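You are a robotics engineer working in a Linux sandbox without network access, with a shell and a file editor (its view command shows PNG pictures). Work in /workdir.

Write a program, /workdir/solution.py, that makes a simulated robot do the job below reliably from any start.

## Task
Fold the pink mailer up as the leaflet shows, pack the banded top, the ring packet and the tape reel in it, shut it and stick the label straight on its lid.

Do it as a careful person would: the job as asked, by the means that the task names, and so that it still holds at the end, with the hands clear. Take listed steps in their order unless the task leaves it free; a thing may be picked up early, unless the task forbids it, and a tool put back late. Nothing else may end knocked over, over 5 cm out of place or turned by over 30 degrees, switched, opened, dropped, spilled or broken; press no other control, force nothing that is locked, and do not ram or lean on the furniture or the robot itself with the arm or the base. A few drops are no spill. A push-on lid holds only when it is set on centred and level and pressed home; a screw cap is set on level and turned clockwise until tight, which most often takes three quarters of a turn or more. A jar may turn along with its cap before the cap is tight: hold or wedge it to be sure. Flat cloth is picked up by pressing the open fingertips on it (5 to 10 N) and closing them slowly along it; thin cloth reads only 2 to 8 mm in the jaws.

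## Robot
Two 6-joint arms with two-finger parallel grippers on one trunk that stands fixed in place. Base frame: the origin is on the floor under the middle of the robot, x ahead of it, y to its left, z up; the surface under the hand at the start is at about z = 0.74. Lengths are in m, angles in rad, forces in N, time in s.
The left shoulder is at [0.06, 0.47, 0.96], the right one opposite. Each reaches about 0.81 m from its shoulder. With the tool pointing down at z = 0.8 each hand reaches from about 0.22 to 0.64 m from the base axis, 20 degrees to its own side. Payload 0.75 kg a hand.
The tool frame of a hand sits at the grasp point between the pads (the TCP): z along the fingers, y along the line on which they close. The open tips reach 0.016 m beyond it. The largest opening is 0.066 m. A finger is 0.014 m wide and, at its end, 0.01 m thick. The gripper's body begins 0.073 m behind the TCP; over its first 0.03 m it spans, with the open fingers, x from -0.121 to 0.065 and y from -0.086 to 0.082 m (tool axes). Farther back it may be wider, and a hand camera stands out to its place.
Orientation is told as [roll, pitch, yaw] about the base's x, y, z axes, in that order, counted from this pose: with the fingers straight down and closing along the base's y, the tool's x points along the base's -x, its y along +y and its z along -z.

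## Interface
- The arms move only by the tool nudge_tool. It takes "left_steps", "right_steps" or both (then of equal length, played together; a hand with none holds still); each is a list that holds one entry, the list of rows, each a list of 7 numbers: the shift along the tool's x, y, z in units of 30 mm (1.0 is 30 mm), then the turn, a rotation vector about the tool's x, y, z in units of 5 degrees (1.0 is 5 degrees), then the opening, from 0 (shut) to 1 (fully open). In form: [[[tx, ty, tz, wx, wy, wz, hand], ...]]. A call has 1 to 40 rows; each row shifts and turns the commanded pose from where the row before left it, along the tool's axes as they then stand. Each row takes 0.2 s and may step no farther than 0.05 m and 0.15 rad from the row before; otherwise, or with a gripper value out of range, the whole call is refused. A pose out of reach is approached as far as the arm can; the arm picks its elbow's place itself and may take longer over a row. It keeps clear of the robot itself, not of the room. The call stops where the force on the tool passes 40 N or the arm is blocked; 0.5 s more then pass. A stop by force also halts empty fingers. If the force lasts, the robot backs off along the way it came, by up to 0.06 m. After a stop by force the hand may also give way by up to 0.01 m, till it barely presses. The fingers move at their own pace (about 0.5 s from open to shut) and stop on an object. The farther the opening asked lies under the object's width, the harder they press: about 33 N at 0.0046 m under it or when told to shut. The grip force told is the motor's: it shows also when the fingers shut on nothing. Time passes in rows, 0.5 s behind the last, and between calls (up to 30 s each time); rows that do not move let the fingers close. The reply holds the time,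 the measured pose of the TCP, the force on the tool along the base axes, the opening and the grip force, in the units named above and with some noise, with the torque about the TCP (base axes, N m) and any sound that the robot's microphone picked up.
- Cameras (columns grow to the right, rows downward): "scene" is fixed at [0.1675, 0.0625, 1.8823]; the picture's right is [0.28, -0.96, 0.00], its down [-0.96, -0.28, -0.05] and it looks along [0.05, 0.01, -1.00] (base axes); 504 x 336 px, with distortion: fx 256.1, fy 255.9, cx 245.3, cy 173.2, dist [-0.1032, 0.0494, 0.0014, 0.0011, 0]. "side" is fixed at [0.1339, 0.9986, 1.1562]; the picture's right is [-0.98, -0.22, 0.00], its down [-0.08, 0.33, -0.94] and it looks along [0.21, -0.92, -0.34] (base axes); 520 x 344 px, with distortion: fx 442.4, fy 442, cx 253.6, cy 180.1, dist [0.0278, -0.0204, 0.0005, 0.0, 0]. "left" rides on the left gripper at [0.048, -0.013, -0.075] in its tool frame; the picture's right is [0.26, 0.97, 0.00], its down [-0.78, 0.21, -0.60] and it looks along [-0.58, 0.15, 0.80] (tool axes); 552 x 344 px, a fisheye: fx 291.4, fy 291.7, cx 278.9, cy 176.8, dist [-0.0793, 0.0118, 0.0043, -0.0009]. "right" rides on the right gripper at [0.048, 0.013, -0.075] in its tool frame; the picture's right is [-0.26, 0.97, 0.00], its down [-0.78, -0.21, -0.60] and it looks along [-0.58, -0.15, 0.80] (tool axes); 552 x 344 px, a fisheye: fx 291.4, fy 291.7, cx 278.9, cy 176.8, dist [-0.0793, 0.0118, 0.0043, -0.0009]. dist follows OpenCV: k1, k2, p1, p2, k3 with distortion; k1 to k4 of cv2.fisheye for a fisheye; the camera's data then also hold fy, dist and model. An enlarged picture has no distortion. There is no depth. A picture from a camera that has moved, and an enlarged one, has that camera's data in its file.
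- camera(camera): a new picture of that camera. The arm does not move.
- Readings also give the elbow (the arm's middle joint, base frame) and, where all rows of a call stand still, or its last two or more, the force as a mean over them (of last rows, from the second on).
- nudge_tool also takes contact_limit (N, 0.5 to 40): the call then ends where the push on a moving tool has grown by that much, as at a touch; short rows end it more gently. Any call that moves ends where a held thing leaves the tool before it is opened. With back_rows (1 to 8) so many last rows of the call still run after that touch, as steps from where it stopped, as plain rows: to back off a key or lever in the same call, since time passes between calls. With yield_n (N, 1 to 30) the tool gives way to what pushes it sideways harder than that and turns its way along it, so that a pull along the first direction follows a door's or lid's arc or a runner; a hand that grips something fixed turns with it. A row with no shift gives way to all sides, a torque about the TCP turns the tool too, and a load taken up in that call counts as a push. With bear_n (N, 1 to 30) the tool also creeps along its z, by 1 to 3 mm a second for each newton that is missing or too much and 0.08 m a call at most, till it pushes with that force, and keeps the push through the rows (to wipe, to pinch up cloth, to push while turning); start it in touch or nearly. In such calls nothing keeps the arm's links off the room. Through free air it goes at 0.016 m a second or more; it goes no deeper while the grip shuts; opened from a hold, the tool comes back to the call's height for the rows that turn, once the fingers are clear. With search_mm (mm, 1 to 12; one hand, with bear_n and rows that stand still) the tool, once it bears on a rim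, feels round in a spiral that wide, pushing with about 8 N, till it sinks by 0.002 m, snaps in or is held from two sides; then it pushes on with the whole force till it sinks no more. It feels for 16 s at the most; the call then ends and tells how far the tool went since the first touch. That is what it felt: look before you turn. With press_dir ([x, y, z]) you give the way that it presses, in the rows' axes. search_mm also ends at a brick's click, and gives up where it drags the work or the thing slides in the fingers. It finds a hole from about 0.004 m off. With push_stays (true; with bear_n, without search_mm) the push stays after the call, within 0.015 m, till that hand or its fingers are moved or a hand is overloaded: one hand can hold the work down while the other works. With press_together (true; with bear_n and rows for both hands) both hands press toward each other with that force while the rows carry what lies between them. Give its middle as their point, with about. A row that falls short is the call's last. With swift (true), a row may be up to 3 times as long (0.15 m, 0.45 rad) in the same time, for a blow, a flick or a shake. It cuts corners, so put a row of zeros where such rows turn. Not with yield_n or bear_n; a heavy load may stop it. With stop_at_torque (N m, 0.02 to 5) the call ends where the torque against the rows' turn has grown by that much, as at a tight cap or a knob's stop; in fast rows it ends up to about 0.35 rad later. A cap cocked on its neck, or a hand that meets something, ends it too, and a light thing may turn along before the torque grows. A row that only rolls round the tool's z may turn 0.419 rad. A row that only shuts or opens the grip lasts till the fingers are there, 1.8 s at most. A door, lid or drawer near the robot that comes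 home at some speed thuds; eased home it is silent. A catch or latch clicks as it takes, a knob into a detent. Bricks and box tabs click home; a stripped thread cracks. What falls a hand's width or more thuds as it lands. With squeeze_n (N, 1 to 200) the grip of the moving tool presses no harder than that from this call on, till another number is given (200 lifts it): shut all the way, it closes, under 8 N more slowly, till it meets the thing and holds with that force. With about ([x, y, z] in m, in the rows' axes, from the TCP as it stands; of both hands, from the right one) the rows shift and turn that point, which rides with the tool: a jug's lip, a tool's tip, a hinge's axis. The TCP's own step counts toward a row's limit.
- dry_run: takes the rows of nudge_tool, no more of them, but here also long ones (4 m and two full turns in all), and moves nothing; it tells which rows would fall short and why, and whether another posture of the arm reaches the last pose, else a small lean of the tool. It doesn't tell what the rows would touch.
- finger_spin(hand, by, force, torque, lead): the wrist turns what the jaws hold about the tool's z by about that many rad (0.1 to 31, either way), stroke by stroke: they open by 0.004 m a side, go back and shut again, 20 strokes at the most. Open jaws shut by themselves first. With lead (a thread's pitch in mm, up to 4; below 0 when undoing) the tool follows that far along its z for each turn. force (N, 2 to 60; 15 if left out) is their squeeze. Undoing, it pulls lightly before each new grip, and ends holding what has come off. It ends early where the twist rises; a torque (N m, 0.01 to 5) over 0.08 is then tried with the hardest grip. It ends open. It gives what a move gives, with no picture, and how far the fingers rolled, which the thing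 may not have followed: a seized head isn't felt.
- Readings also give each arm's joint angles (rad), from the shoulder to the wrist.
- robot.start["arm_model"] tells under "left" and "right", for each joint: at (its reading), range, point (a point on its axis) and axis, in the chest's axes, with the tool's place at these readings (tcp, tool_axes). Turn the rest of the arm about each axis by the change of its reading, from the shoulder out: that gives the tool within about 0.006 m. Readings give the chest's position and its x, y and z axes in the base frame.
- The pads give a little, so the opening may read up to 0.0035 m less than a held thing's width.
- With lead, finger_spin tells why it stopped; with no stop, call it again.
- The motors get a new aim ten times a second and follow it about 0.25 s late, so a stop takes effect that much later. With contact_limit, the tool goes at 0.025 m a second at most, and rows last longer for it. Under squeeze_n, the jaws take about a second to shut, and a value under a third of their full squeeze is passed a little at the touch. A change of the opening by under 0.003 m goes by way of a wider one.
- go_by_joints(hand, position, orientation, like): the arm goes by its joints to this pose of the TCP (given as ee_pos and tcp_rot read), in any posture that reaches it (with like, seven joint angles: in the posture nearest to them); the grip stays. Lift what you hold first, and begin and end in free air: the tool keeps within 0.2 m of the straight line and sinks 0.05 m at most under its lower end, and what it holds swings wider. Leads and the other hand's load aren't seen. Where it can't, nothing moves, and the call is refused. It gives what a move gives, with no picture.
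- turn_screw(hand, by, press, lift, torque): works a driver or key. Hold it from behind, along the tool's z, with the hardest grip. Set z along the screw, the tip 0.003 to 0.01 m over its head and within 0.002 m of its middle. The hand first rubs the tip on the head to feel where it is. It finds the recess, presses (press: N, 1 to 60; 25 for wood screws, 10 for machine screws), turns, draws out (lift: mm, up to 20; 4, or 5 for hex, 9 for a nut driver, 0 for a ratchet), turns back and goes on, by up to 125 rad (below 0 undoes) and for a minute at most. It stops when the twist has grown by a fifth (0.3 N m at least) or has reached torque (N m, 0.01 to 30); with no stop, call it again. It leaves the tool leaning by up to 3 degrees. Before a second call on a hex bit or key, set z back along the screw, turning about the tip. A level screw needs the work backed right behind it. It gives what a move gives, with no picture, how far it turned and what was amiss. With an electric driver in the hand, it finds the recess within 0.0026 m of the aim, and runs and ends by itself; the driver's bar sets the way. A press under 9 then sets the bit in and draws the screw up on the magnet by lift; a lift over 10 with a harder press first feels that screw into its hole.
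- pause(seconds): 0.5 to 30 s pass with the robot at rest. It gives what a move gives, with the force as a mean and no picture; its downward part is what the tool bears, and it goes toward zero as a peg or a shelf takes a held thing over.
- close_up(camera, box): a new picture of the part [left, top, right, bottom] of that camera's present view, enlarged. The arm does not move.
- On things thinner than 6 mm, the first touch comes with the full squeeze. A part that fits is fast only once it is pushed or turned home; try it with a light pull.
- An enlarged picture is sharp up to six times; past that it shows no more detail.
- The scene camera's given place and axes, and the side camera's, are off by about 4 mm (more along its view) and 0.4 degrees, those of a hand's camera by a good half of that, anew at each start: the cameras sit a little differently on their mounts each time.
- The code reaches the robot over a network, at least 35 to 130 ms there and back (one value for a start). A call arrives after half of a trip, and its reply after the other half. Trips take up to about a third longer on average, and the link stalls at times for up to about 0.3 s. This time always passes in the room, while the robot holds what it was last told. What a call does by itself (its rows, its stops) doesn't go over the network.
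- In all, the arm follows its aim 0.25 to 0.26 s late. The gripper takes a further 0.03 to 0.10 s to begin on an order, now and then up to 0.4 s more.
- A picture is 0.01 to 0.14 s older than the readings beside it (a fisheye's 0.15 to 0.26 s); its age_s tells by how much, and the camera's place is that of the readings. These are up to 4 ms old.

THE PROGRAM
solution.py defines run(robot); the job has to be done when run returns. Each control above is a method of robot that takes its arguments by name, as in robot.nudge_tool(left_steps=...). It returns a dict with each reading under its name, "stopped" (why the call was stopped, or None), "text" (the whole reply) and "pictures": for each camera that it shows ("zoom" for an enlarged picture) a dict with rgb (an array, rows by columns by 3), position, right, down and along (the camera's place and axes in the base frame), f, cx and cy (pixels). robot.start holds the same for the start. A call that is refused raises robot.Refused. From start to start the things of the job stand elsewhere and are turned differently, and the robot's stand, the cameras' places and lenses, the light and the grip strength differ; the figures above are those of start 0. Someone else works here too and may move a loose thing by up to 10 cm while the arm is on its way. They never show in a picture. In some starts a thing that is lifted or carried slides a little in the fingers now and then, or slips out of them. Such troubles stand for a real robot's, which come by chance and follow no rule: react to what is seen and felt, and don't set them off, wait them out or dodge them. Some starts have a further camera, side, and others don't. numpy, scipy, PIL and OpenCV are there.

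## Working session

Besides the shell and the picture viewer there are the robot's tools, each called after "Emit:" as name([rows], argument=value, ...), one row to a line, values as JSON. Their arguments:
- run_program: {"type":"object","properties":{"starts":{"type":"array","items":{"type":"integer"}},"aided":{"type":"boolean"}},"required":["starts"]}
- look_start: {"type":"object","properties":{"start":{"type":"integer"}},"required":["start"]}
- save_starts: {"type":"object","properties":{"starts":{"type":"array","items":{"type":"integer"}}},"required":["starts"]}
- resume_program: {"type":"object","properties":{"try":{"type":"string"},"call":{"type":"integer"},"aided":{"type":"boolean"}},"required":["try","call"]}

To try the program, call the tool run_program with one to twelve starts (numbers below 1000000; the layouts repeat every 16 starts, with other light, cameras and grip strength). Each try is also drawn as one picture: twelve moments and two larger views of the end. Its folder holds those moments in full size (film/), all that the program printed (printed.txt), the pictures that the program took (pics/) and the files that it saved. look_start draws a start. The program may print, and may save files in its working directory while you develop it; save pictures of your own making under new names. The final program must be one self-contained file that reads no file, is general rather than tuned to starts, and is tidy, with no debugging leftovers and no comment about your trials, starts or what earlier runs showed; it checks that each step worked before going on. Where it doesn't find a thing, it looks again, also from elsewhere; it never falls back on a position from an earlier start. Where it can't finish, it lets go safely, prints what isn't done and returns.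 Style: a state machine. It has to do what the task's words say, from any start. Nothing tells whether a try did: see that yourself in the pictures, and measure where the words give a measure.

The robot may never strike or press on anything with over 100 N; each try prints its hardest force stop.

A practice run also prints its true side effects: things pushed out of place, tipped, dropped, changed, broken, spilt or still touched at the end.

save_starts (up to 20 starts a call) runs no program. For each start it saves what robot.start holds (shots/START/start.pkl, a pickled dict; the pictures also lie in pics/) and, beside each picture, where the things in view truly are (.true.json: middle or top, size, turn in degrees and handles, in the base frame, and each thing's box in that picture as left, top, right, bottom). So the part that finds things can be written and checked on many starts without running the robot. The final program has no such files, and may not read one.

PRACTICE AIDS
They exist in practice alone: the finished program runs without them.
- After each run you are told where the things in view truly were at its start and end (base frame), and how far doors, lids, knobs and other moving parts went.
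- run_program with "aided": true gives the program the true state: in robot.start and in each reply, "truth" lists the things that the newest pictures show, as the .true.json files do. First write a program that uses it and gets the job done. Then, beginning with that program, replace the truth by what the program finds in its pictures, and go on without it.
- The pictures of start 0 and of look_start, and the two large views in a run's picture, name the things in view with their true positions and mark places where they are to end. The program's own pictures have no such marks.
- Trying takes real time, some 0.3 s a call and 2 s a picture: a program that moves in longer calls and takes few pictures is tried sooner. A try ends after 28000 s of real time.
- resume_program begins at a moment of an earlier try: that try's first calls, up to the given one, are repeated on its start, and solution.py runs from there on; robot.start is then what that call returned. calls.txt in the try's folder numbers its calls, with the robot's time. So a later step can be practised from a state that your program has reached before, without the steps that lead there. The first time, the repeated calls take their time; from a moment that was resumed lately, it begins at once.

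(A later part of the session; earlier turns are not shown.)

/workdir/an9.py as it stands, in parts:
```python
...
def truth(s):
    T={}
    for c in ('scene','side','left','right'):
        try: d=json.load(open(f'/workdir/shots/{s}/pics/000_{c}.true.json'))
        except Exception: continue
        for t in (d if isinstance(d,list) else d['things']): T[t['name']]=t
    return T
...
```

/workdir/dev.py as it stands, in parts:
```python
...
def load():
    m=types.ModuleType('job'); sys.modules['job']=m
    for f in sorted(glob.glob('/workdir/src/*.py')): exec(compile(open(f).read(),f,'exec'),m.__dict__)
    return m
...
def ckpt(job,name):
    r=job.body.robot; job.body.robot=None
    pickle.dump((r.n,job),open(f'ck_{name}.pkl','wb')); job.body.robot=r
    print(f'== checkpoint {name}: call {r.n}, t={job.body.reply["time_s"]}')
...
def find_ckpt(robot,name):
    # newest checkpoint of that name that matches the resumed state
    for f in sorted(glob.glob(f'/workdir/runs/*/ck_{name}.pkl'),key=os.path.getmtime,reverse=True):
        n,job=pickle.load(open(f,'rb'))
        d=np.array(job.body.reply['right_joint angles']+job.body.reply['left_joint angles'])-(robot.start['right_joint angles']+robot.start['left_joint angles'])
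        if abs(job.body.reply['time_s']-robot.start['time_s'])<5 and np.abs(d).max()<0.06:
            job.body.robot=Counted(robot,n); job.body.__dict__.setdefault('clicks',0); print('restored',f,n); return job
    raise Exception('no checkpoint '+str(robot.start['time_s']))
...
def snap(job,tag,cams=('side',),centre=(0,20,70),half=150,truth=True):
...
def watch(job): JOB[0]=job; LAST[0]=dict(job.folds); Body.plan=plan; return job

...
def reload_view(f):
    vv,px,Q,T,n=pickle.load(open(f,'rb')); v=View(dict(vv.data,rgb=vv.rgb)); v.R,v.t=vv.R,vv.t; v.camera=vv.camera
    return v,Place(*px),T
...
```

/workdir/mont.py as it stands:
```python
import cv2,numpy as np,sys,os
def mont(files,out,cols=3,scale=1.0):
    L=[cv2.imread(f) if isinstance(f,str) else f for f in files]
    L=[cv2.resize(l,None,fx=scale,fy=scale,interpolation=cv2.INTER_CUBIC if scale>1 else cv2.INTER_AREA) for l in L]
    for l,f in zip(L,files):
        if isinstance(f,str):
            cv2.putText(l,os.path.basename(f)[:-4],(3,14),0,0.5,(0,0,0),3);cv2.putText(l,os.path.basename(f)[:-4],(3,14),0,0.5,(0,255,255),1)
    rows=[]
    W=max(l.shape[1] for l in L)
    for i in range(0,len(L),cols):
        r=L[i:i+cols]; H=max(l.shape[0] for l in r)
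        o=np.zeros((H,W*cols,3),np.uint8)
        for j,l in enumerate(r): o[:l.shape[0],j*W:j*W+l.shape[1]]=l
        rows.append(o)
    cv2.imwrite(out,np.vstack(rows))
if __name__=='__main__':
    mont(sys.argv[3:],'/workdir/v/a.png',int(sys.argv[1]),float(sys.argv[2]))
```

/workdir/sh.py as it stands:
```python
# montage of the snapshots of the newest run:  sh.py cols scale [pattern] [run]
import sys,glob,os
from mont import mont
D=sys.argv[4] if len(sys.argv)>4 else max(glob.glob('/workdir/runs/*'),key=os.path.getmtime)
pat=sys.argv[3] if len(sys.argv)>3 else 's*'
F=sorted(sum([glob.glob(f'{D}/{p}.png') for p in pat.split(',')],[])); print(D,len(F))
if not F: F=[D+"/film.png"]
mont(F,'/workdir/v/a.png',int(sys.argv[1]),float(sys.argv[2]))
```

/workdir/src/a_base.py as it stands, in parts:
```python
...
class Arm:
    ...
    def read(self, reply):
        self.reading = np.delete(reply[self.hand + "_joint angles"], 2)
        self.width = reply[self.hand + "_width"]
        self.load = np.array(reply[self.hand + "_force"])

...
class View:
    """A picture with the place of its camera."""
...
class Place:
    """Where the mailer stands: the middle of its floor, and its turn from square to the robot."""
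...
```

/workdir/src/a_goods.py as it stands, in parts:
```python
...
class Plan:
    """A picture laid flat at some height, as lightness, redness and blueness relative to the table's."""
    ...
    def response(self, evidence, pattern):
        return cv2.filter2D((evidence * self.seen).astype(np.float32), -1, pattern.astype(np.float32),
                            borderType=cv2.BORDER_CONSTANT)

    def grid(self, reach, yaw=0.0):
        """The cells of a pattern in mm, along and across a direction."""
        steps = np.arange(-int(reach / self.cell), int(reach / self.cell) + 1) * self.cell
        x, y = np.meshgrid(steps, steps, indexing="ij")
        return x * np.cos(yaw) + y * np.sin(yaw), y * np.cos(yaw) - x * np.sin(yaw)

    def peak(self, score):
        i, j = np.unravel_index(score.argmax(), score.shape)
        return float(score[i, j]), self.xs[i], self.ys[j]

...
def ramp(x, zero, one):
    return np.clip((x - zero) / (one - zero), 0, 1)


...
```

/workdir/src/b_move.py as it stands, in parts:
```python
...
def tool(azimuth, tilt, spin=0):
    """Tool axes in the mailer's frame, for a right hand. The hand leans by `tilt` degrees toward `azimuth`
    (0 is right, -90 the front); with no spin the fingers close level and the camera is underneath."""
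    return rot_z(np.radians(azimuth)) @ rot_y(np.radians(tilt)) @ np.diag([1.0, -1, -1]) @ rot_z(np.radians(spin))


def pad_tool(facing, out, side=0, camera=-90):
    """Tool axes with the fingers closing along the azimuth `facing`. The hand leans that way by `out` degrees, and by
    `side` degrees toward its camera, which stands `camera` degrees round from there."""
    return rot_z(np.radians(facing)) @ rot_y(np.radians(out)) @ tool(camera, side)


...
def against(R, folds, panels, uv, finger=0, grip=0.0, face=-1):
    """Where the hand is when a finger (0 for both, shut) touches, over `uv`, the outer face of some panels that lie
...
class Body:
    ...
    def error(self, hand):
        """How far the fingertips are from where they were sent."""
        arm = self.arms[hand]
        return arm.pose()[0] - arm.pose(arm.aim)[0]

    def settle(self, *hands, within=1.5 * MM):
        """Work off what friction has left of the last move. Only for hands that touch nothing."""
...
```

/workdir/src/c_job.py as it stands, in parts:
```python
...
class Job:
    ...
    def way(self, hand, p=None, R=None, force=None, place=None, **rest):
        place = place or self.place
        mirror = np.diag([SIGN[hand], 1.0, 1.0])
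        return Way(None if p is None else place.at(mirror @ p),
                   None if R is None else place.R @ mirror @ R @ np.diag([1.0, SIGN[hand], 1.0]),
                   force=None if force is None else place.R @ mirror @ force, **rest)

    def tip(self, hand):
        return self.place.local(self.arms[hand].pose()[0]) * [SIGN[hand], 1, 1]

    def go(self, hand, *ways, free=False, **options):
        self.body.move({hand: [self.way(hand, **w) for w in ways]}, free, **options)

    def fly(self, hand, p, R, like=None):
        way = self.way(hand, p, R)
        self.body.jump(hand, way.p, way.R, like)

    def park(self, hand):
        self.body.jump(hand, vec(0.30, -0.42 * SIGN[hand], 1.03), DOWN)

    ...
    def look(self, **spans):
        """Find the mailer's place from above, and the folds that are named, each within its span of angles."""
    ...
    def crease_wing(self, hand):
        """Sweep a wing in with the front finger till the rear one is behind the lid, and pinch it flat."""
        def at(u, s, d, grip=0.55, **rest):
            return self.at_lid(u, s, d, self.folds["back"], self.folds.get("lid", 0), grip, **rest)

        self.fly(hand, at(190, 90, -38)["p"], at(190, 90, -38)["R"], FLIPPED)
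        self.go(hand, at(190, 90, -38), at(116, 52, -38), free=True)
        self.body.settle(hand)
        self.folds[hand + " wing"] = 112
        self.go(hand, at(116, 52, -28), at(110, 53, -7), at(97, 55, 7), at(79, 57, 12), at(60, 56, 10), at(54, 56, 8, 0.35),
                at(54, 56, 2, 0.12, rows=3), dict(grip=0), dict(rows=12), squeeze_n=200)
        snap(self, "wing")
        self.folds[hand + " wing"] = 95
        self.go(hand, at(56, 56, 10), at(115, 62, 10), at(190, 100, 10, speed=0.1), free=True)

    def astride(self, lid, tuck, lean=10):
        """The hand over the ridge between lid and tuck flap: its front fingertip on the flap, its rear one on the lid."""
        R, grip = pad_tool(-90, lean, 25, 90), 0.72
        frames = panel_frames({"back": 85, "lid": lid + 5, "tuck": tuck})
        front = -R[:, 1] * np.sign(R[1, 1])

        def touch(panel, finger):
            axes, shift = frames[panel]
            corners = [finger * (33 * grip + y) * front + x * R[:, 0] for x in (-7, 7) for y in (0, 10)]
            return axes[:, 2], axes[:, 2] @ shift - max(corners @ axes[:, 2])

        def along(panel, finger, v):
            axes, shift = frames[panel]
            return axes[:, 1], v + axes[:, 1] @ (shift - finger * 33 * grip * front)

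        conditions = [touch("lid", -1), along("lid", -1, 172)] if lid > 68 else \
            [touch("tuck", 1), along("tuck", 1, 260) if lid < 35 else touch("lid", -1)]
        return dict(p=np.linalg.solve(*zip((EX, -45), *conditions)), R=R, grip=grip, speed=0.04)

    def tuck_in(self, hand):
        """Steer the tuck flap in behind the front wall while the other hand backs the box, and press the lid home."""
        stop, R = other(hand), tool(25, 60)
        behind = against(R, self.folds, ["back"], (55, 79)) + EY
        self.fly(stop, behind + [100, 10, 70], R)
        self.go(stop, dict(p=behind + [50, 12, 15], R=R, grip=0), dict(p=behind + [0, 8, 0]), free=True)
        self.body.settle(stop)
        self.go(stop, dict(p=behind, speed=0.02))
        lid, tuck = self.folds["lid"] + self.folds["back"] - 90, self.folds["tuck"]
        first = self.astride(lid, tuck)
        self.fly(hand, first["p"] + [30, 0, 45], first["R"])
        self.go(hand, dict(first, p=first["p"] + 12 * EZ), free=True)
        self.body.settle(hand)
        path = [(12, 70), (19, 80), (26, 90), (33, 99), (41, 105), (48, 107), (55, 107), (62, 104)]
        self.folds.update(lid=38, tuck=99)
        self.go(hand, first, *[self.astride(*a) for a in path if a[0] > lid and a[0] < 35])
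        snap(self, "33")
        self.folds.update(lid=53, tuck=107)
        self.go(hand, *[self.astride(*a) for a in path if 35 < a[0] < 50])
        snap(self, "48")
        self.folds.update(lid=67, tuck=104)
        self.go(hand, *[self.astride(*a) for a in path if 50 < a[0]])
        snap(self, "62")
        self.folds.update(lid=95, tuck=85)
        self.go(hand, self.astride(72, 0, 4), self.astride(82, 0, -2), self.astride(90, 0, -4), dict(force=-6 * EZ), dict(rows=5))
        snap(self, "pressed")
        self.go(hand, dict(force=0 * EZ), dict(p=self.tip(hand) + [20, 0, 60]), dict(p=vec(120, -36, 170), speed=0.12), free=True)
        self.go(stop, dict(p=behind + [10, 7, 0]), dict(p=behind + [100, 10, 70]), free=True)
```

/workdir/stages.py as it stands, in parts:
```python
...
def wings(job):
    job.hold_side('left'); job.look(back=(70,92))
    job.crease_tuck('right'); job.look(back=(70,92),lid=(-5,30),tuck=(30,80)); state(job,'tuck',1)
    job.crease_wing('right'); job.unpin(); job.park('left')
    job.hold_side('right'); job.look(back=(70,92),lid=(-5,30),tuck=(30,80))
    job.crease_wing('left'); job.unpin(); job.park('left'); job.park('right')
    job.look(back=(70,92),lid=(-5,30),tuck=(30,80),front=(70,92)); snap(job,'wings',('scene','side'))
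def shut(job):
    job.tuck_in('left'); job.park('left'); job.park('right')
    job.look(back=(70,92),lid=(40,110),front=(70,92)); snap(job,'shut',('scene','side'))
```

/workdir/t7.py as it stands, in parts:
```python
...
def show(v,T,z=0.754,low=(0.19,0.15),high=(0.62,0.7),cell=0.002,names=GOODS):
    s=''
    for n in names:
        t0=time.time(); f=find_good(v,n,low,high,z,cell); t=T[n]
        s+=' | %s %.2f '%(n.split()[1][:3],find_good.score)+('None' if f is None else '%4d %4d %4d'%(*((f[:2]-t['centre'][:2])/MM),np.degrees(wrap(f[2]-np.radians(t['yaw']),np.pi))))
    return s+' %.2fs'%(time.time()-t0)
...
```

View /workdir/v/a.png

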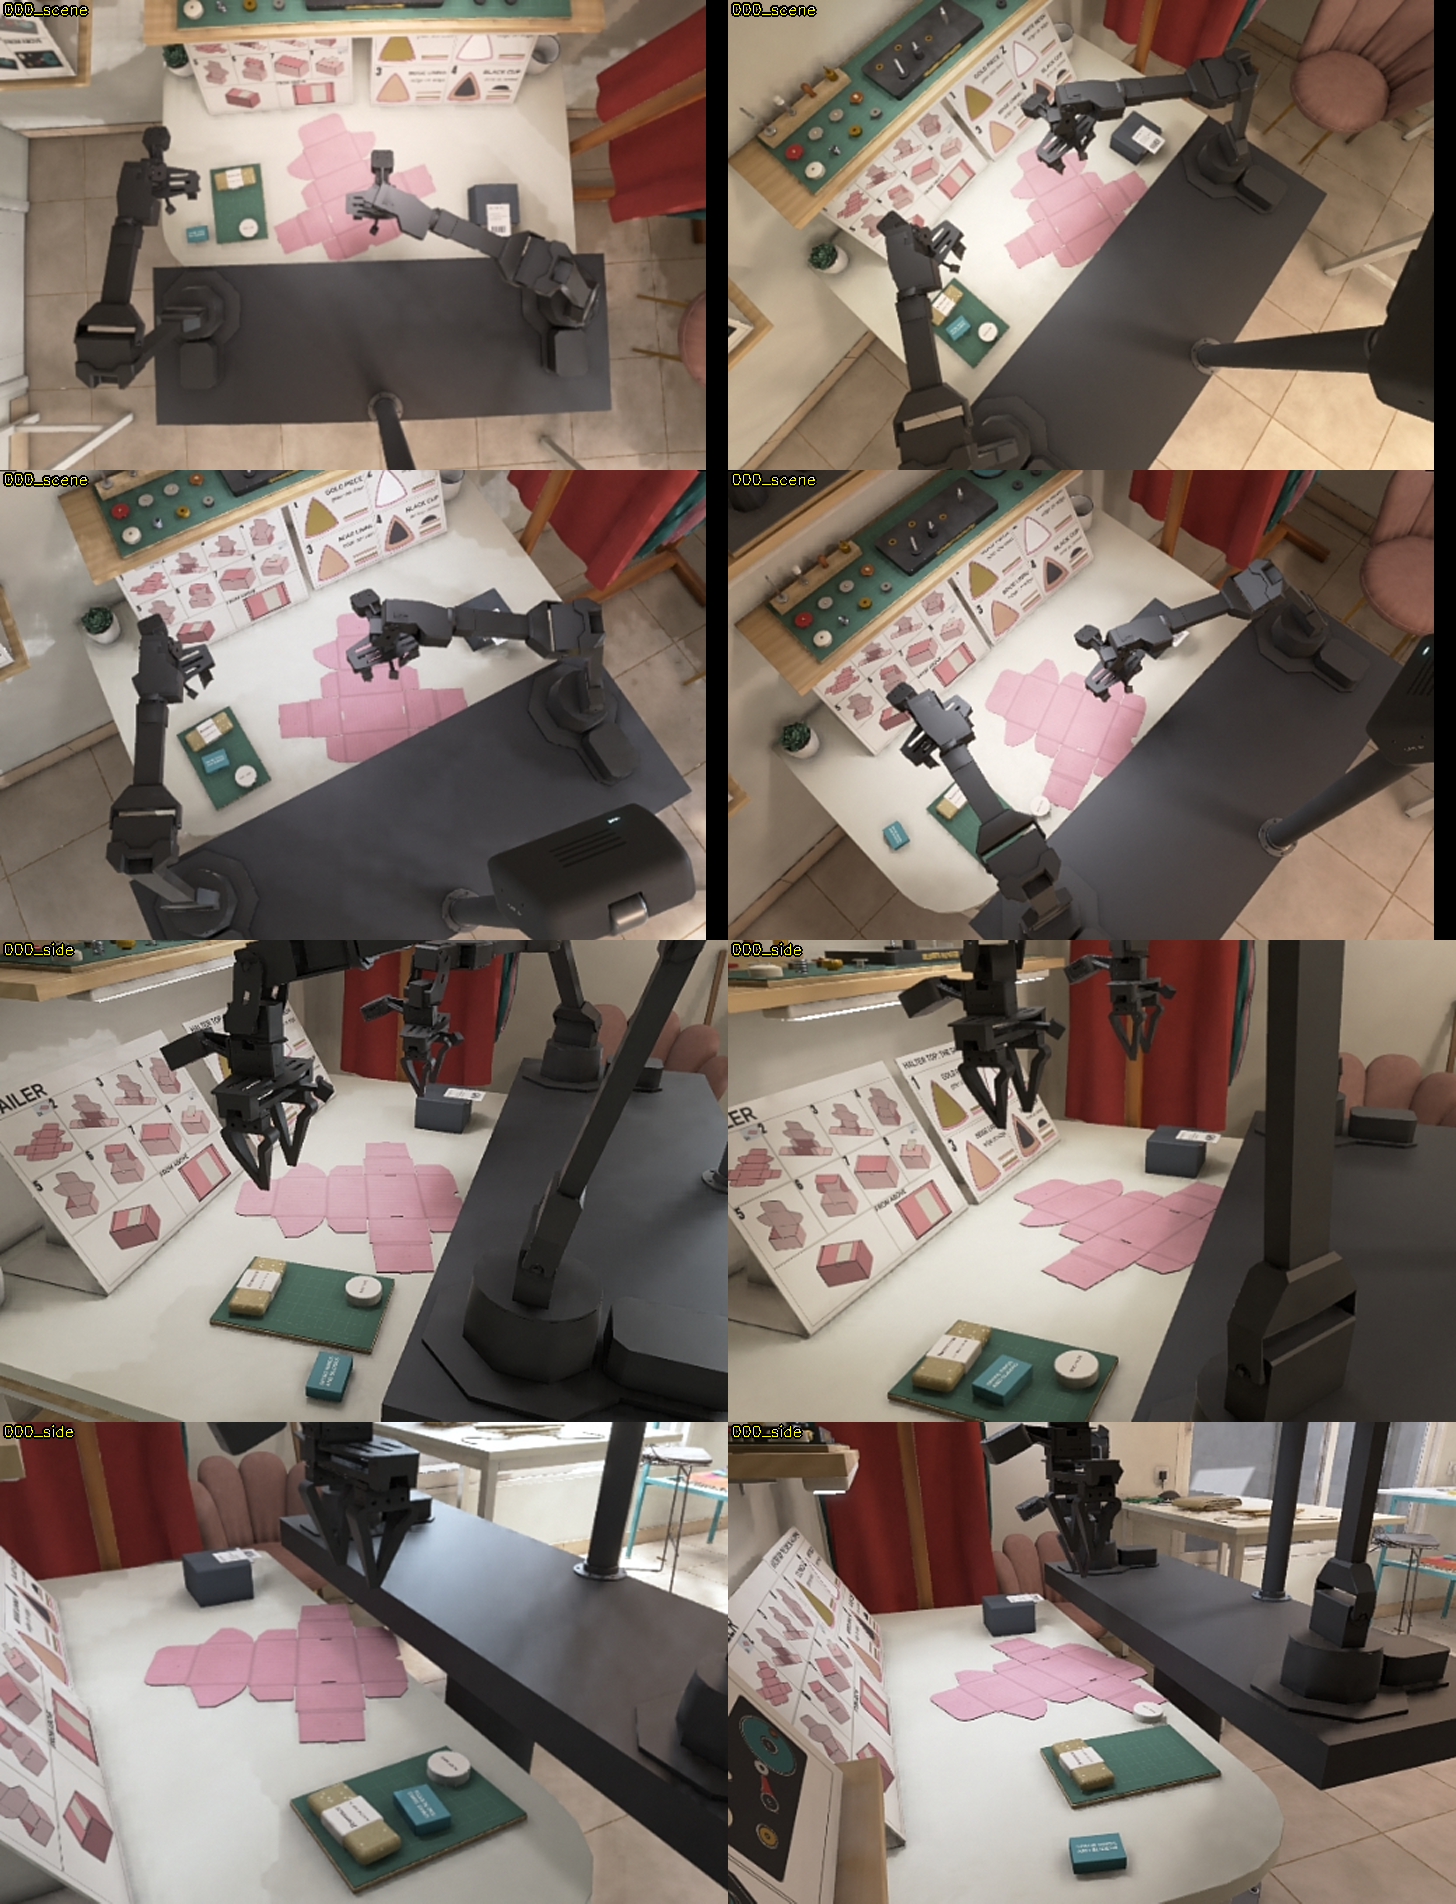

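```bash
cd /workdir; python3 - <<'E'
s=open('src/c_job.py').read()
s=s.replace('''at(54, 56, 2, 0.12, rows=3), dict(grip=0), dict(rows=12), squeeze_n=200)
        snap(self, "wing")
        self.folds[hand + " wing"] = 95
        self.go(hand, at(56, 56, 10), at(115, 62, 10), at(190, 100, 10, speed=0.1), free=True)''','''at(54, 56, 2, 0.12, rows=3), dict(grip=0), dict(rows=4),
                at(56, 56, 10), at(115, 62, 10), at(190, 100, 10, speed=0.1), free=True, squeeze_n=200)
        snap(self, "wing")
        self.folds[hand + " wing"] = 95''')
s=s.replace("R, grip = pad_tool(-90, lean, 25, 90), 0.72","R, grip = pad_tool(-90, lean, 25, 90), 1 if lid > 68 else 0.72")
i=s.index('        self.folds.update(lid=38, tuck=99)')
s=s[:i]+'''        self.folds.update(lid=95, tuck=85)
        self.go(hand, first, *[self.astride(*a) for a in path if a[0] > lid], self.astride(72, 0, 2), self.astride(82, 0, -4),
                self.astride(92, 0, -6), dict(force=-6 * EZ), dict(rows=10))
        snap(self, "pressed")
        self.go(hand, dict(force=0 * EZ), dict(p=self.tip(hand) + [20, 0, 60]), dict(p=vec(120, -36, 170), speed=0.12), free=True)
        self.go(stop, dict(p=behind + [10, 7, 0]), dict(p=behind + [100, 10, 70]), free=True)

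    def press_lid(self, hand):
        """Press the lid home near its front edge. Tells whether it went all the way."""
        def at(lid):
            return dict(p=against(R, {"back": 83, "lid": lid}, ["lid"], (0, 198)), R=R, grip=0, speed=0.04)

        R, lid = tool(-30, 15), min(self.folds["lid"], 90)
        self.fly(hand, at(lid)["p"] + [20, 0, 70], R)
        self.go(hand, dict(at(lid), p=at(lid)["p"] + 12 * EZ), free=True)
        self.body.settle(hand)
        self.go(hand, *[at(a) for a in np.linspace(lid, 97, 5)], dict(force=-6 * EZ), dict(rows=15))
        home = self.body.error(hand)[2] < 4 * MM
        snap(self, "home")
        self.folds.update(lid=97, tuck=82)
        self.go(hand, dict(force=0 * EZ), dict(p=at(97)["p"] + [20, 0, 70], speed=0.06), free=True)
        return home
'''
open('src/c_job.py','w').write(s)
s=open('src/a_goods.py').read()
s+='''

FEEDER_TOP = TABLE + 0.075


def find_label(view, low, high, cell=0.002, yaws=np.arange(-42, 43, 6)):
    """The place of the label on its dark feeder, with v along it toward its top line; None if it does not show."""
    plan = Plan(view, low, high, FEEDER_TOP, cell)
    bright = ramp(plan.light, -0.75, -0.3) - 0.5

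    def attempt(yaw):
        v, u = plan.grid(125, yaw)
        label = ramp(np.maximum(np.abs(u) - 30, np.abs(v) - 42.5), plan.cell / 2, -plan.cell / 2)
        top = (np.abs(u) < 54) & (v > -12) & (v < 70)
        return *plan.peak(plan.response(bright, top * (2 * label - 1) / top.sum())), yaw

    best = max(attempt(yaw) for yaw in np.radians(yaws))
    best = max(attempt(best[3] + step) for step in np.radians(np.arange(-4, 4.1, 1)))
    find_label.score = best[0]
    return Place(*best[1:]) if best[0] > 0.3 else None
'''
open('src/a_goods.py','w').write(s)
s=open('stages.py').read()
s=s.replace("job.look(back=(70,92),lid=(40,110),front=(70,92)); snap(job,'shut',('scene','side'))","job.look(); snap(job,'shut',('scene','side')); print(job.press_lid('left')); job.park('left'); job.look()")
open('stages.py','w').write(s)
E
cat > t8.py <<'E'
from stages import *
import time
from an9 import truth
for f,lo,hi,c in (('k_label',(0.2,-0.6),(0.55,-0.15),0.002),('k_label1',(0.25,-0.42),(0.43,-0.24),0.001),('k_label2',(0.25,-0.42),(0.43,-0.24),0.001),('k_label3',(0.25,-0.42),(0.43,-0.24),0.001)):
    v=pickle.load(open(f'runs/068_start5/{f}.pkl','rb'))
    if isinstance(v,tuple): v=reload_view(f'runs/068_start5/{f}.pkl')[0]
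    t=time.time(); p=find_label(v,lo,hi,c); print(f,p and p.x*[1,1,57.3],find_label.score,time.time()-t)
for s in range(16):
    st=pickle.load(open(f'shots/{s}/start.pkl','rb')); v=View(st['pictures']['scene'])
    p=find_label(v,(0.2,-0.6),(0.55,-0.15)); l=truth(s)['label']
    print(s,p and np.round((p.x-[*l['centre'][:2],np.radians(l['yaw']+90)])*[1000,1000,57.3],1),round(find_label.score,2))
E
python3 t8.py
cat > solution.py <<'E'
import sys; sys.path.insert(0,'/workdir')
from stages import *
def run(robot):
    job=watch(find_ckpt(robot,'packed')); job.nocheck=1
    wings(job); ckpt(job,'wings'); shut(job); ckpt(job,'shut')
E
```

```text
k_label [ 0.326 -0.33   0.   ] 0.4764530062675476 0.30361127853393555
k_label1 [ 0.325 -0.328 -2.   ] 0.46832677721977234 0.44994091987609863
k_label2 [ 0.326 -0.33  -1.   ] 0.4759662449359894 0.5080678462982178
k_label3 [ 0.326 -0.324  0.   ] 0.4904414713382721 0.5131018161773682
0 None 0.19
1 [ 7. 10.  1.] 0.42
2 [-6. -7.  4.] 0.4
3 [ 16. 145.  11.] 0.32
4 [ -2. 127. -39.] 0.33
5 [  5. -11.   0.] 0.4
6 [ 3.  9. -2.] 0.44
7 [ 13. -11.  -1.] 0.38
8 [10. -1. -1.] 0.44
9 [ 9. 15.  0.] 0.37
10 None 0.24
11 None 0.3
12 [  2. 129. -12.] 0.35
13 [12. -3.  1.] 0.37
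14 None 0.28
15 [-2. -1. -1.] 0.43
```

Emit:
resume_program(try="071_start5", call=292, aided=true)

```text
start 5: the program ran to its end; ended at 712 s after 65 calls; force stops 0; side effects: none; picture: runs/080_start5/film.png
truly, at the start (base frame, m): pink mailer middle [0.334, 0.048, 0.741], turned -101.0 degrees; banded top middle [0.447, 0.372, 0.757], turned -83.0 degrees; pink mailer inside top [0.338, 0.047, 0.743], turned -101.0 degrees; ring packet middle [0.372, 0.389, 0.757], turned -95.0 degrees; tape reel middle [0.304, 0.341, 0.757], turned -87.0 degrees; label middle [0.325, -0.325, 0.815], turned -90.0 degrees; small green board middle [0.378, 0.369, 0.744], turned -87.0 degrees; pink mailer left inner wall middle [0.373, 0.243, 0.741], turned to 0.0 degrees (shut 90.0, open 0.0); pink mailer left wall top middle [0.365, 0.205, 0.741], turned to 0.0 degrees (shut 90.0, open 0.0); pink mailer right outer wall middle [0.31, -0.07, 0.741], turned to -0.0 degrees (shut 90.0, open 0.0); pink mailer right front ear middle [0.232, -0.035, 0.741], turned to -0.0 degrees (shut 90.0, open 0.0); pink mailer right wall top middle [0.302, -0.109, 0.741], turned to 0.0 degrees (shut 90.0, open 0.0); pink mailer front wall middle [0.25, 0.065, 0.741], turned to -0.0 degrees (shut 90.0, open 0.0); pink mailer left outer wall middle [0.357, 0.166, 0.741], turned to -0.0 degrees (shut 90.0, open 0.0); pink mailer right back ear middle [0.396, -0.068, 0.741], turned to 0.0 degrees (shut 90.0, open 0.0); pink mailer right inner wall middle [0.295, -0.147, 0.741], turned to 0.0 degrees (shut 90.0, open 0.0)
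truly, at the end (base frame, m): pink mailer middle [0.366, 0.052, 0.741], turned -90.0 degrees; banded top middle [0.377, 0.054, 0.751], turned -90.0 degrees; pink mailer inside top [0.37, 0.052, 0.743], turned -90.0 degrees; ring packet middle [0.374, 0.053, 0.768], turned 180.0 degrees; tape reel middle [0.371, 0.055, 0.784], turned -118.0 degrees; label middle [0.325, -0.325, 0.815], turned -90.0 degrees; label feeder middle [0.365, -0.325, 0.777], turned -90.0 degrees; small green board middle [0.377, 0.369, 0.744], turned -87.0 degrees; pink mailer left wall top middle [0.366, 0.132, 0.815], turned to 85.6 degrees (shut 90.0, open 0.0); pink mailer left lid wing middle [0.361, 0.123, 0.824], turned to 92.2 degrees (shut 90.0, open 0.0); pink mailer left front ear middle [0.333, 0.132, 0.779], turned to 89.4 degrees (shut 90.0, open 0.0); skirt on a hanger middle [0.548, -0.725, 1.092], turned -178.0 degrees; pink mailer left outer wall middle [0.366, 0.136, 0.778], turned to 89.6 degrees (shut 90.0, open 0.0); pink mailer left inner wall middle [0.366, 0.128, 0.779], turned to 93.8 degrees (shut 90.0, open 0.0); pink mailer left back ear middle [0.393, 0.132, 0.776], turned to 89.4 degrees (shut 90.0, open 0.0); pink mailer tuck flap middle [0.309, 0.052, 0.871], turned to 47.9 degrees (shut 90.0, open 0.0)
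truly, parts that move: pink mailer left inner wall turns from 90 (shut) to 0 (open) degrees: 0 at the start, 0 to 99.9 on the way, 93.8 at the end; pink mailer left wall top turns from 90 (shut) to 0 (open) degrees: 0 at the start, 0 to 85.7 on the way, 85.6 at the end; pink mailer right outer wall turns from 90 (shut) to 0 (open) degrees: -0 at the start, -0 to 90.4 on the way, 89.7 at the end; pink mailer right front ear turns from 90 (shut) to 0 (open) degrees: -0 at the start, -0 to 90.4 on the way, 89.4 at the end; pink mailer right wall top turns from 90 (shut) to 0 (open) degrees: 0 at the start, 0 to 79.1 on the way, 77.6 at the end; pink mailer front wall turns from 90 (shut) to 0 (open) degrees: -0 at the start, -0 to 81.8 on the way, 81.8 at the end; pink mailer left outer wall turns from 90 (shut) to 0 (open) degrees: -0 at the start, -0 to 90.1 on the way, 89.6 at the end; pink mailer right back ear turns from 90 (shut) to 0 (open) degrees: 0 at the start, 0 to 90.6 on the way, 89.5 at the end
restored /workdir/runs/071_start5/ck_packed.pkl 292
  look [-0.7  0.9  0.2] 244 {'back': '82.4+-0.1'}
[301] 01 tuck: R[ 53 78 204] e[-2 2 -1] F[ 4 -5 2] w2  FW=81 LBE=90 LFE=90 LIW=97 LOW=90 LWT=82 ltab u75.7 w1.2 | box [-6 -7  1] yaw 0.8 tilt 0
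[303] 02 rolled: R[ 54 1 150] e[-1 2 3] F[-1 -1 6] w2  LBE=90 LFE=91 LIW=96 LLW=-7 LOW=90 LWT=84 L=13 RWT=79 TF=107 ltab u75.7 w1.0 | box [-5 -8  1] yaw -0.2 tilt 0
  look [-1.4 -1.4 -1. ] 229 {'back': '86.1+-0.5', 'lid': '0.9+-0.9', 'tuck': '91.5+-8.8'}
[305] tuck: R[172 31 189] e[-1 -1 -2] F[-4 5 -6] w33  BW=86 FW=81 LBE=90 LFE=90 LIW=95 LOW=90 LWT=84 ltab u75.7 w1.0 | box [-7 -6  1] yaw 0.9 tilt 0
[309] 03 wing: R[192 48 173] e[ 2 -1 -2] F[-3 6 -3] w36  BW=85 FW=82 LBE=89 LFE=89 LIW=94 LOW=90 LWT=86 TF=54 ltab u75.6 w0.8 | box [-7 -5  1] yaw 0.9 tilt 0
  look [ 1.3  0.9 -0.1] 293 {'back': '88.4+-0.7', 'lid': '-3.7+-1.2', 'tuck': '161.8+-23.6'}
[322] 04 wing: L[-191 50 175] e[-1 0 0] F[ 2 7 -4] w37  BW=84 FW=82 RBE=89 RFE=89 RIW=100 RLW=101 ROW=90 RWT=79 TF=54 ltab u75.6 w0.8 rtab u75.6 w1.6 | box [-6 -7  1] yaw 1.4 tilt 0
  look [-1.9  1.3  0.4] 307 {'back': '83.7+-1.3', 'lid': '2.6+-2.3', 'tuck': '53.1+-2.0', 'front': '81.9+-0.3'}
[329] 05 wings:   LBE=89 LFE=89 LIW=94 LLW=92 LOW=90 LWT=86 TF=54 ltab u75.8 w0.8 rtab u75.6 w1.6 | box [-5 -6  1] yaw 1.4 tilt 0
== checkpoint wings: call 329, t=664.2
[343] 06 pressed: L[ 48 -24 87] e[3 3 6] F[-5 -5 12] w66 R[54 67 35] e[-1 1 5] F[-4 6 -5] w0  BW=91 FW=82 L=80 RBE=89 RFE=89 RIW=102 RLW=101 ROW=90 RWT=78 TF=53 ltab u75.8 w0.8 rtab u75.7 w1.7 | box [ 0 -4  1] yaw 0.4 tilt 0
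  look [-8.9 -1.1 -1.6] 166 {}
[350] 07 shut:   LBE=89 LFE=89 LIW=94 LLW=92 LOW=90 LWT=86 TF=54 ltab u75.6 w0.8 rtab u75.7 w1.7 | box [-6  2  1] yaw 2.1 tilt 0
[354] 08 home: L[ 5 -16 90] e[ 5 2 13] F[-4 -2 22] w0  FW=82 LFE=89 LIW=94 LLW=92 LOW=90 LWT=86 L=81 RLW=104 RWT=78 TF=47 ltab u75.6 w0.8 rtab u75.4 w1.8 | box [ 3 19  1] yaw 4.1 tilt 0
False
  look [-8.7 -1.8  1.2] 183 {}
== checkpoint shut: call 357, t=711.7
```

```bash
cd /workdir; python3 sh.py 3 0.9 's02*,s05*,s06*,s07*,s08*'; tail -22 runs/080_start5/log.txt
```

```text
/workdir/runs/080_start5 7
330 go_by_joints t=667.2 l p[ 290  431 1042] F[ 1  1 -3] w36.7 r p[ 437 -113  854] F[-7 -3  2] w53.4
331 nudge_tool t=669.6 l p[ 290  431 1042] F[ 4 -1 -1] w36.7 r p[433 -12 777] F[-7 -6  4] w0.0
332 nudge_tool t=670.3 l p[ 290  431 1042] F[ 2 -1 -2] w36.7 r p[436 -10 780] F[-3 -2 -1] w0.0
333 nudge_tool t=671.1 l p[ 290  431 1043] F[ 3  1 -1] w36.7 r p[436 -11 779] F[11  8 -7] w0.0
334 nudge_tool t=671.8 l p[ 290  431 1043] F[ 3  0 -1] w36.7 r p[435 -11 779] F[12  7 -7] w0.0
335 nudge_tool t=672.8 l p[ 290  431 1043] F[3 0 0] w36.7 r p[426 -12 778] F[11  6 -7] w0.0
336 go_by_joints t=674.4 l p[ 414   56 1006] F[-6  7 -2] w36.7 r p[426 -12 779] F[ 8  5 -6] w0.0
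337 nudge_tool t=676.4 l p[416  23 968] F[-6  8  0] w47.6 r p[426 -12 779] F[ 7  4 -5] w0.0
338 nudge_tool t=677.1 l p[416  22 968] F[ 1 -2 -4] w47.6 r p[427 -12 780] F[ 6  4 -6] w0.0
339 nudge_tool t=678.0 l p[417  23 972] F[ 2 -1 -5] w47.6 r p[427 -12 780] F[ 7  5 -6] w0.0
340 nudge_tool t=678.7 l p[416  24 972] F[-6  5 -2] w47.6 r p[427 -12 780] F[ 6  4 -5] w0.0
341 nudge_tool t=687.3 l p[332  20 837] F[-5  6 11] w65.6 r p[427 -11 782] F[ 5  2 -3] w0.0
342 nudge_tool t=688.1 l p[332  20 837] F[-5  6 12] w65.5 r p[427 -11 782] F[ 6  4 -5] w0.0
344 nudge_tool t=691.5 l p[318 185 921] F[ 6 -5 -2] w66.2 r p[427 -11 783] F[ 6  2 -4] w0.0
345 nudge_tool t=694.0 l p[317 186 922] F[ 6 -4 -2] w66.2 r p[ 439 -110  849] F[ 9  5 -6] w0.0
346 go_by_joints t=695.8 l p[ 293  428 1045] F[ 6 -1  1] w66.2 r p[ 438 -111  849] F[ 8  3 -5] w0.0
347 go_by_joints t=698.2 l p[ 292  428 1044] F[ 5 -1  2] w66.2 r p[ 304 -415 1048] F[6 1 2] w0.0
351 go_by_joints t=700.2 l p[331  89 913] F[-4  6  1] w66.2 r p[ 304 -415 1048] F[5 1 1] w0.0
352 nudge_tool t=702.5 l p[332  66 852] F[-4  8  3] w0.0 r p[ 303 -415 1047] F[6 1 2] w0.0
353 nudge_tool t=707.7 l p[332  62 841] F[-2  4 22] w0.0 r p[ 303 -415 1047] F[4 1 1] w0.0
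355 nudge_tool t=710.1 l p[331  86 900] F[ 1  0 -6] w0.0 r p[ 303 -416 1047] F[3 2 0] w0.0
356 go_by_joints t=711.7 l p[ 293  429 1045] F[ 6 -2  2] w0.0 r p[ 303 -416 1047] F[4 1 0] w0.0
```

View /workdir/v/a.png

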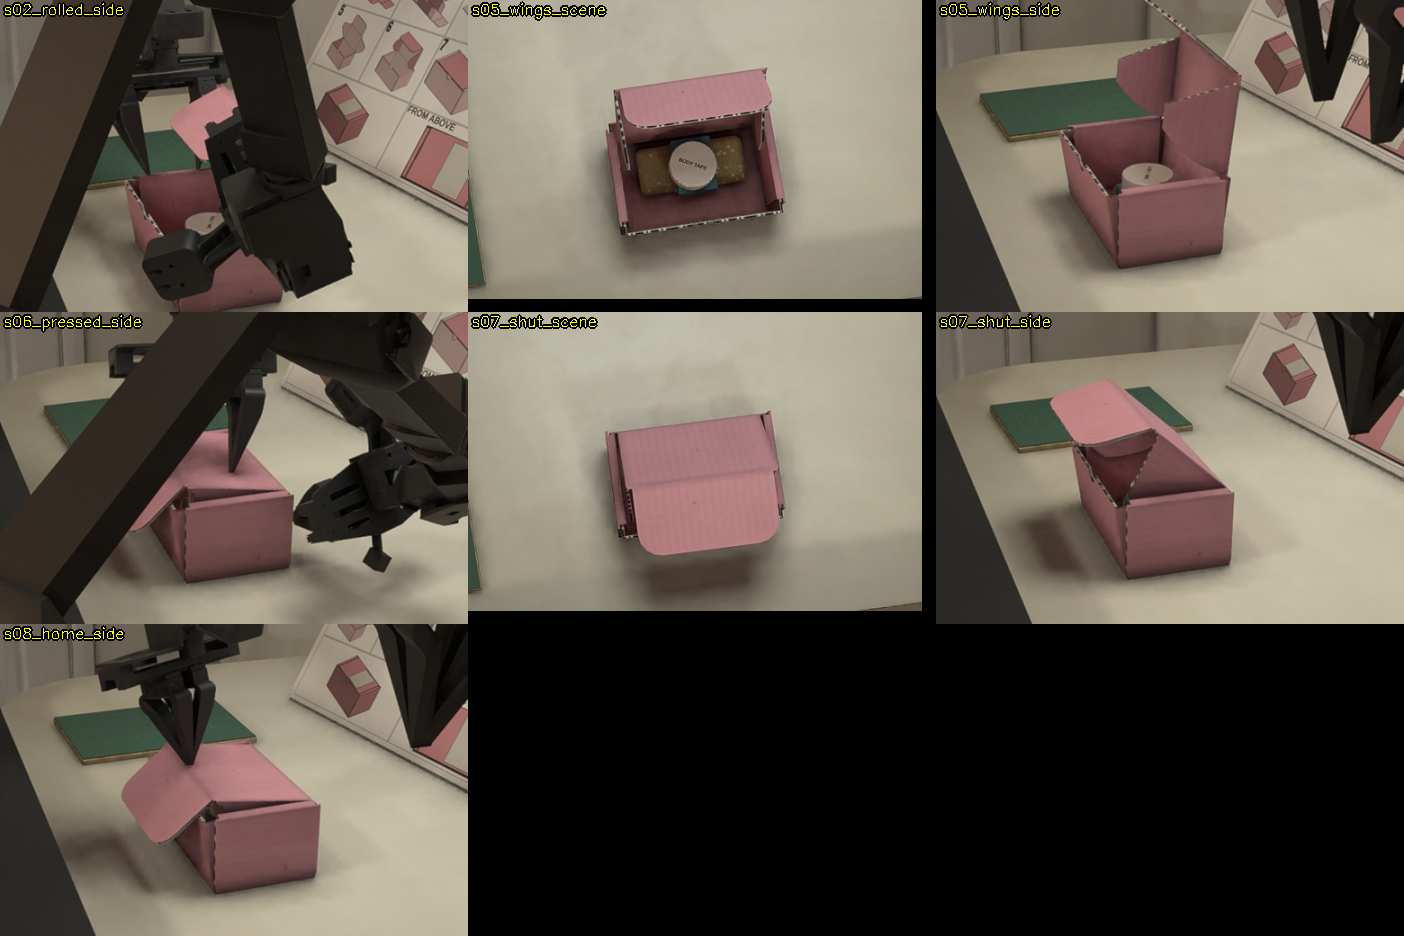

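```bash
cd /workdir; python3 - <<'E'
s=open('src/c_job.py').read()
s=s.replace('''        self.go(hand, first, *[self.astride(*a) for a in path if a[0] > lid], self.astride(72, 0, 2), self.astride(82, 0, -4),
''','''        self.go(hand, first)
        for a in path:
            self.go(hand, self.astride(*a)); snap(self, "%d" % a[0])
        self.go(hand, self.astride(72, 0, 2), self.astride(82, 0, -4),
''')
open('src/c_job.py','w').write(s)
E
cat > solution.py <<'E'
import sys; sys.path.insert(0,'/workdir')
from stages import *
def run(robot):
    job=watch(find_ckpt(robot,'wings')); job.nocheck=1
    job.tuck_in('left')
E
```

```text
(no output)
```

Emit:
resume_program(try="080_start5", call=329, aided=true)

```text
start 5: the program ran to its end; ended at 697 s after 26 calls; force stops 0; side effects: none; picture: runs/081_start5/film.png
truly, at the start (base frame, m): pink mailer middle [0.334, 0.048, 0.741], turned -101.0 degrees; banded top middle [0.447, 0.372, 0.757], turned -83.0 degrees; pink mailer inside top [0.338, 0.047, 0.743], turned -101.0 degrees; ring packet middle [0.372, 0.389, 0.757], turned -95.0 degrees; tape reel middle [0.304, 0.341, 0.757], turned -87.0 degrees; label middle [0.325, -0.325, 0.815], turned -90.0 degrees; small green board middle [0.378, 0.369, 0.744], turned -87.0 degrees; pink mailer left inner wall middle [0.373, 0.243, 0.741], turned to 0.0 degrees (shut 90.0, open 0.0); pink mailer left wall top middle [0.365, 0.205, 0.741], turned to 0.0 degrees (shut 90.0, open 0.0); pink mailer right outer wall middle [0.31, -0.07, 0.741], turned to -0.0 degrees (shut 90.0, open 0.0); pink mailer right front ear middle [0.232, -0.035, 0.741], turned to -0.0 degrees (shut 90.0, open 0.0); pink mailer right wall top middle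 [0.302, -0.109, 0.741], turned to 0.0 degrees (shut 90.0, open 0.0); pink mailer front wall middle [0.25, 0.065, 0.741], turned to -0.0 degrees (shut 90.0, open 0.0); pink mailer left outer wall middle [0.357, 0.166, 0.741], turned to -0.0 degrees (shut 90.0, open 0.0); pink mailer right back ear middle [0.396, -0.068, 0.741], turned to 0.0 degrees (shut 90.0, open 0.0); pink mailer right inner wall middle [0.295, -0.147, 0.741], turned to 0.0 degrees (shut 90.0, open 0.0)
truly, at the end (base frame, m): pink mailer middle [0.35, 0.058, 0.741], turned -90.0 degrees; banded top middle [0.362, 0.056, 0.751], turned -90.0 degrees; pink mailer inside top [0.354, 0.058, 0.743], turned -90.0 degrees; ring packet middle [0.358, 0.055, 0.768], turned 180.0 degrees; tape reel middle [0.355, 0.057, 0.784], turned -118.0 degrees; label middle [0.325, -0.325, 0.815], turned -90.0 degrees; pink mailer left lid wing middle [0.353, 0.129, 0.842], turned to 91.1 degrees (shut 90.0, open 0.0); pink mailer left wall top middle [0.351, 0.138, 0.815], turned to 85.6 degrees (shut 90.0, open 0.0); pink mailer tuck flap middle [0.32, 0.058, 0.894], turned to 66.3 degrees (shut 90.0, open 0.0); pink mailer right wall top middle [0.35, -0.022, 0.815], turned to 78.4 degrees (shut 90.0, open 0.0); pink mailer right back ear middle [0.376, -0.023, 0.776], turned to 89.4 degrees (shut 90.0, open 0.0); pink mailer right lid wing middle [0.352, -0.009, 0.842], turned to 100.4 degrees (shut 90.0, open 0.0); pink mailer right outer wall middle [0.35, -0.026, 0.778], turned to 89.7 degrees (shut 90.0, open 0.0); pink mailer right inner wall middle [0.35, -0.019, 0.78], turned to 100.9 degrees (shut 90.0, open 0.0); pink mailer left front ear middle [0.318, 0.138, 0.779], turned to 89.4 degrees (shut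 90.0, open 0.0); pink mailer lid middle [0.375, 0.057, 0.856], turned to 27.7 degrees (shut 90.0, open 0.0)
truly, parts that move: pink mailer left inner wall turns from 90 (shut) to 0 (open) degrees: 0 at the start, 0 to 99.9 on the way, 93.8 at the end; pink mailer left wall top turns from 90 (shut) to 0 (open) degrees: 0 at the start, 0 to 85.6 on the way, 85.6 at the end; pink mailer right outer wall turns from 90 (shut) to 0 (open) degrees: -0 at the start, -0 to 90.3 on the way, 89.7 at the end; pink mailer right front ear turns from 90 (shut) to 0 (open) degrees: -0 at the start, -0 to 90.1 on the way, 89.4 at the end; pink mailer right wall top turns from 90 (shut) to 0 (open) degrees: 0 at the start, 0 to 79.1 on the way, 78.4 at the end; pink mailer front wall turns from 90 (shut) to 0 (open) degrees: -0 at the start, -0 to 81.8 on the way, 81.3 at the end; pink mailer left outer wall turns from 90 (shut) to 0 (open) degrees: -0 at the start, -0 to 90.1 on the way, 89.6 at the end; pink mailer right back ear turns from 90 (shut) to 0 (open) degrees: 0 at the start, 0 to 90.1 on the way, 89.4 at the end
restored /workdir/runs/080_start5/ck_wings.pkl 329
[337] 01 12: L[ 44 20 187] e[-1 3 2] F[9 8 1] w48 R[54 66 33] e[-1 0 3] F[-5 8 -6] w0  BW=85 LLW=91 L=10 RBE=89 RFE=89 RIW=100 RLW=101 ROW=90 RWT=79 TF=77 rtab u75.7 w1.6 | box [-5 -7  3] yaw 0.4 tilt 2
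[339] 02 19: L[ 44 8 168] e[-1 3 2] F[7 7 1] w48 R[54 66 33] e[-1 0 3] F[-5 8 -5] w0  BW=89 LLW=91 L=12 RBE=89 RFE=89 RIW=101 RLW=101 ROW=90 RWT=79 TF=89 rtab u75.8 w1.6 | box [-4 -9  1] yaw -0.6 tilt 0
[341] 03 26: L[ 45 0 151] e[0 3 2] F[0 2 6] w48 R[54 66 33] e[-1 0 3] F[-5 7 -5] w0  BW=91 LLW=91 L=14 RBE=89 RFE=89 RIW=101 RLW=101 ROW=90 RWT=78 TF=104 rtab u75.6 w1.7 | box [-4 -9  1] yaw -0.6 tilt 0
[343] 04 33: L[ 46 -3 136] e[1 4 4] F[0 1 7] w48 R[54 66 34] e[-1 1 5] F[-4 7 -4] w0  BW=91 LLW=91 L=19 RBE=89 RFE=89 RIW=101 RLW=101 ROW=90 RWT=78 TF=114 rtab u75.6 w1.7 | box [-4 -9  1] yaw -0.6 tilt 0
[345] 05 41: L[ 48 -8 123] e[3 0 3] F[0 2 6] w51 R[54 66 34] e[-1 0 4] F[-4 6 -4] w0  BW=91 FW=82 L=30 RBE=89 RFE=89 RIW=101 RLW=101 ROW=90 RWT=78 TF=113 rtab u75.6 w1.7 | box [-2 -7  1] yaw 0.4 tilt 0
[347] 06 48: L[ 49 -11 115] e[ 4 -2 3] F[0 0 8] w46 R[54 66 34] e[-1 1 4] F[-4 6 -6] w0  BW=91 FW=82 L=40 RBE=89 RFE=89 RIW=101 RLW=100 ROW=90 RWT=78 TF=114 rtab u75.6 w1.7 | box [-2 -6  1] yaw 0.4 tilt 0
[349] 07 55: L[ 50 -12 111] e[ 5 -1 6] F[0 0 9] w47 R[54 67 35] e[-1 1 5] F[-4 6 -4] w0  BW=91 FW=82 L=44 RBE=89 RFE=89 RIW=101 RLW=100 ROW=90 RWT=78 TF=114 rtab u75.6 w1.7 | box [-1 -5  1] yaw 1.4 tilt 0
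[351] 08 62: L[ 49 -15 103] e[ 4 -1 4] F[ 1 0 10] w48 R[54 67 35] e[-1 1 5] F[-3 6 -4] w0  BW=91 FW=82 L=54 RBE=89 RFE=89 RIW=101 RLW=100 ROW=90 RWT=78 TF=114 rtab u75.6 w1.7 | box [-2 -5  1] yaw 0.4 tilt 0
[353] 09 pressed: L[ 48 -13 101] e[ 3 15 19] F[-9 -4 22] w66 R[54 67 36] e[-1 1 6] F[-3 5 -4] w0  BW=91 FW=81 L=51 RBE=89 RFE=89 RIW=101 RLW=100 ROW=90 RWT=78 TF=100 rtab u75.6 w1.7 | box [-2 -6  1] yaw 0.4 tilt 0
```

```bash
cd /workdir; python3 sh.py 3 0.9
```

```text
/workdir/runs/081_start5 9
```

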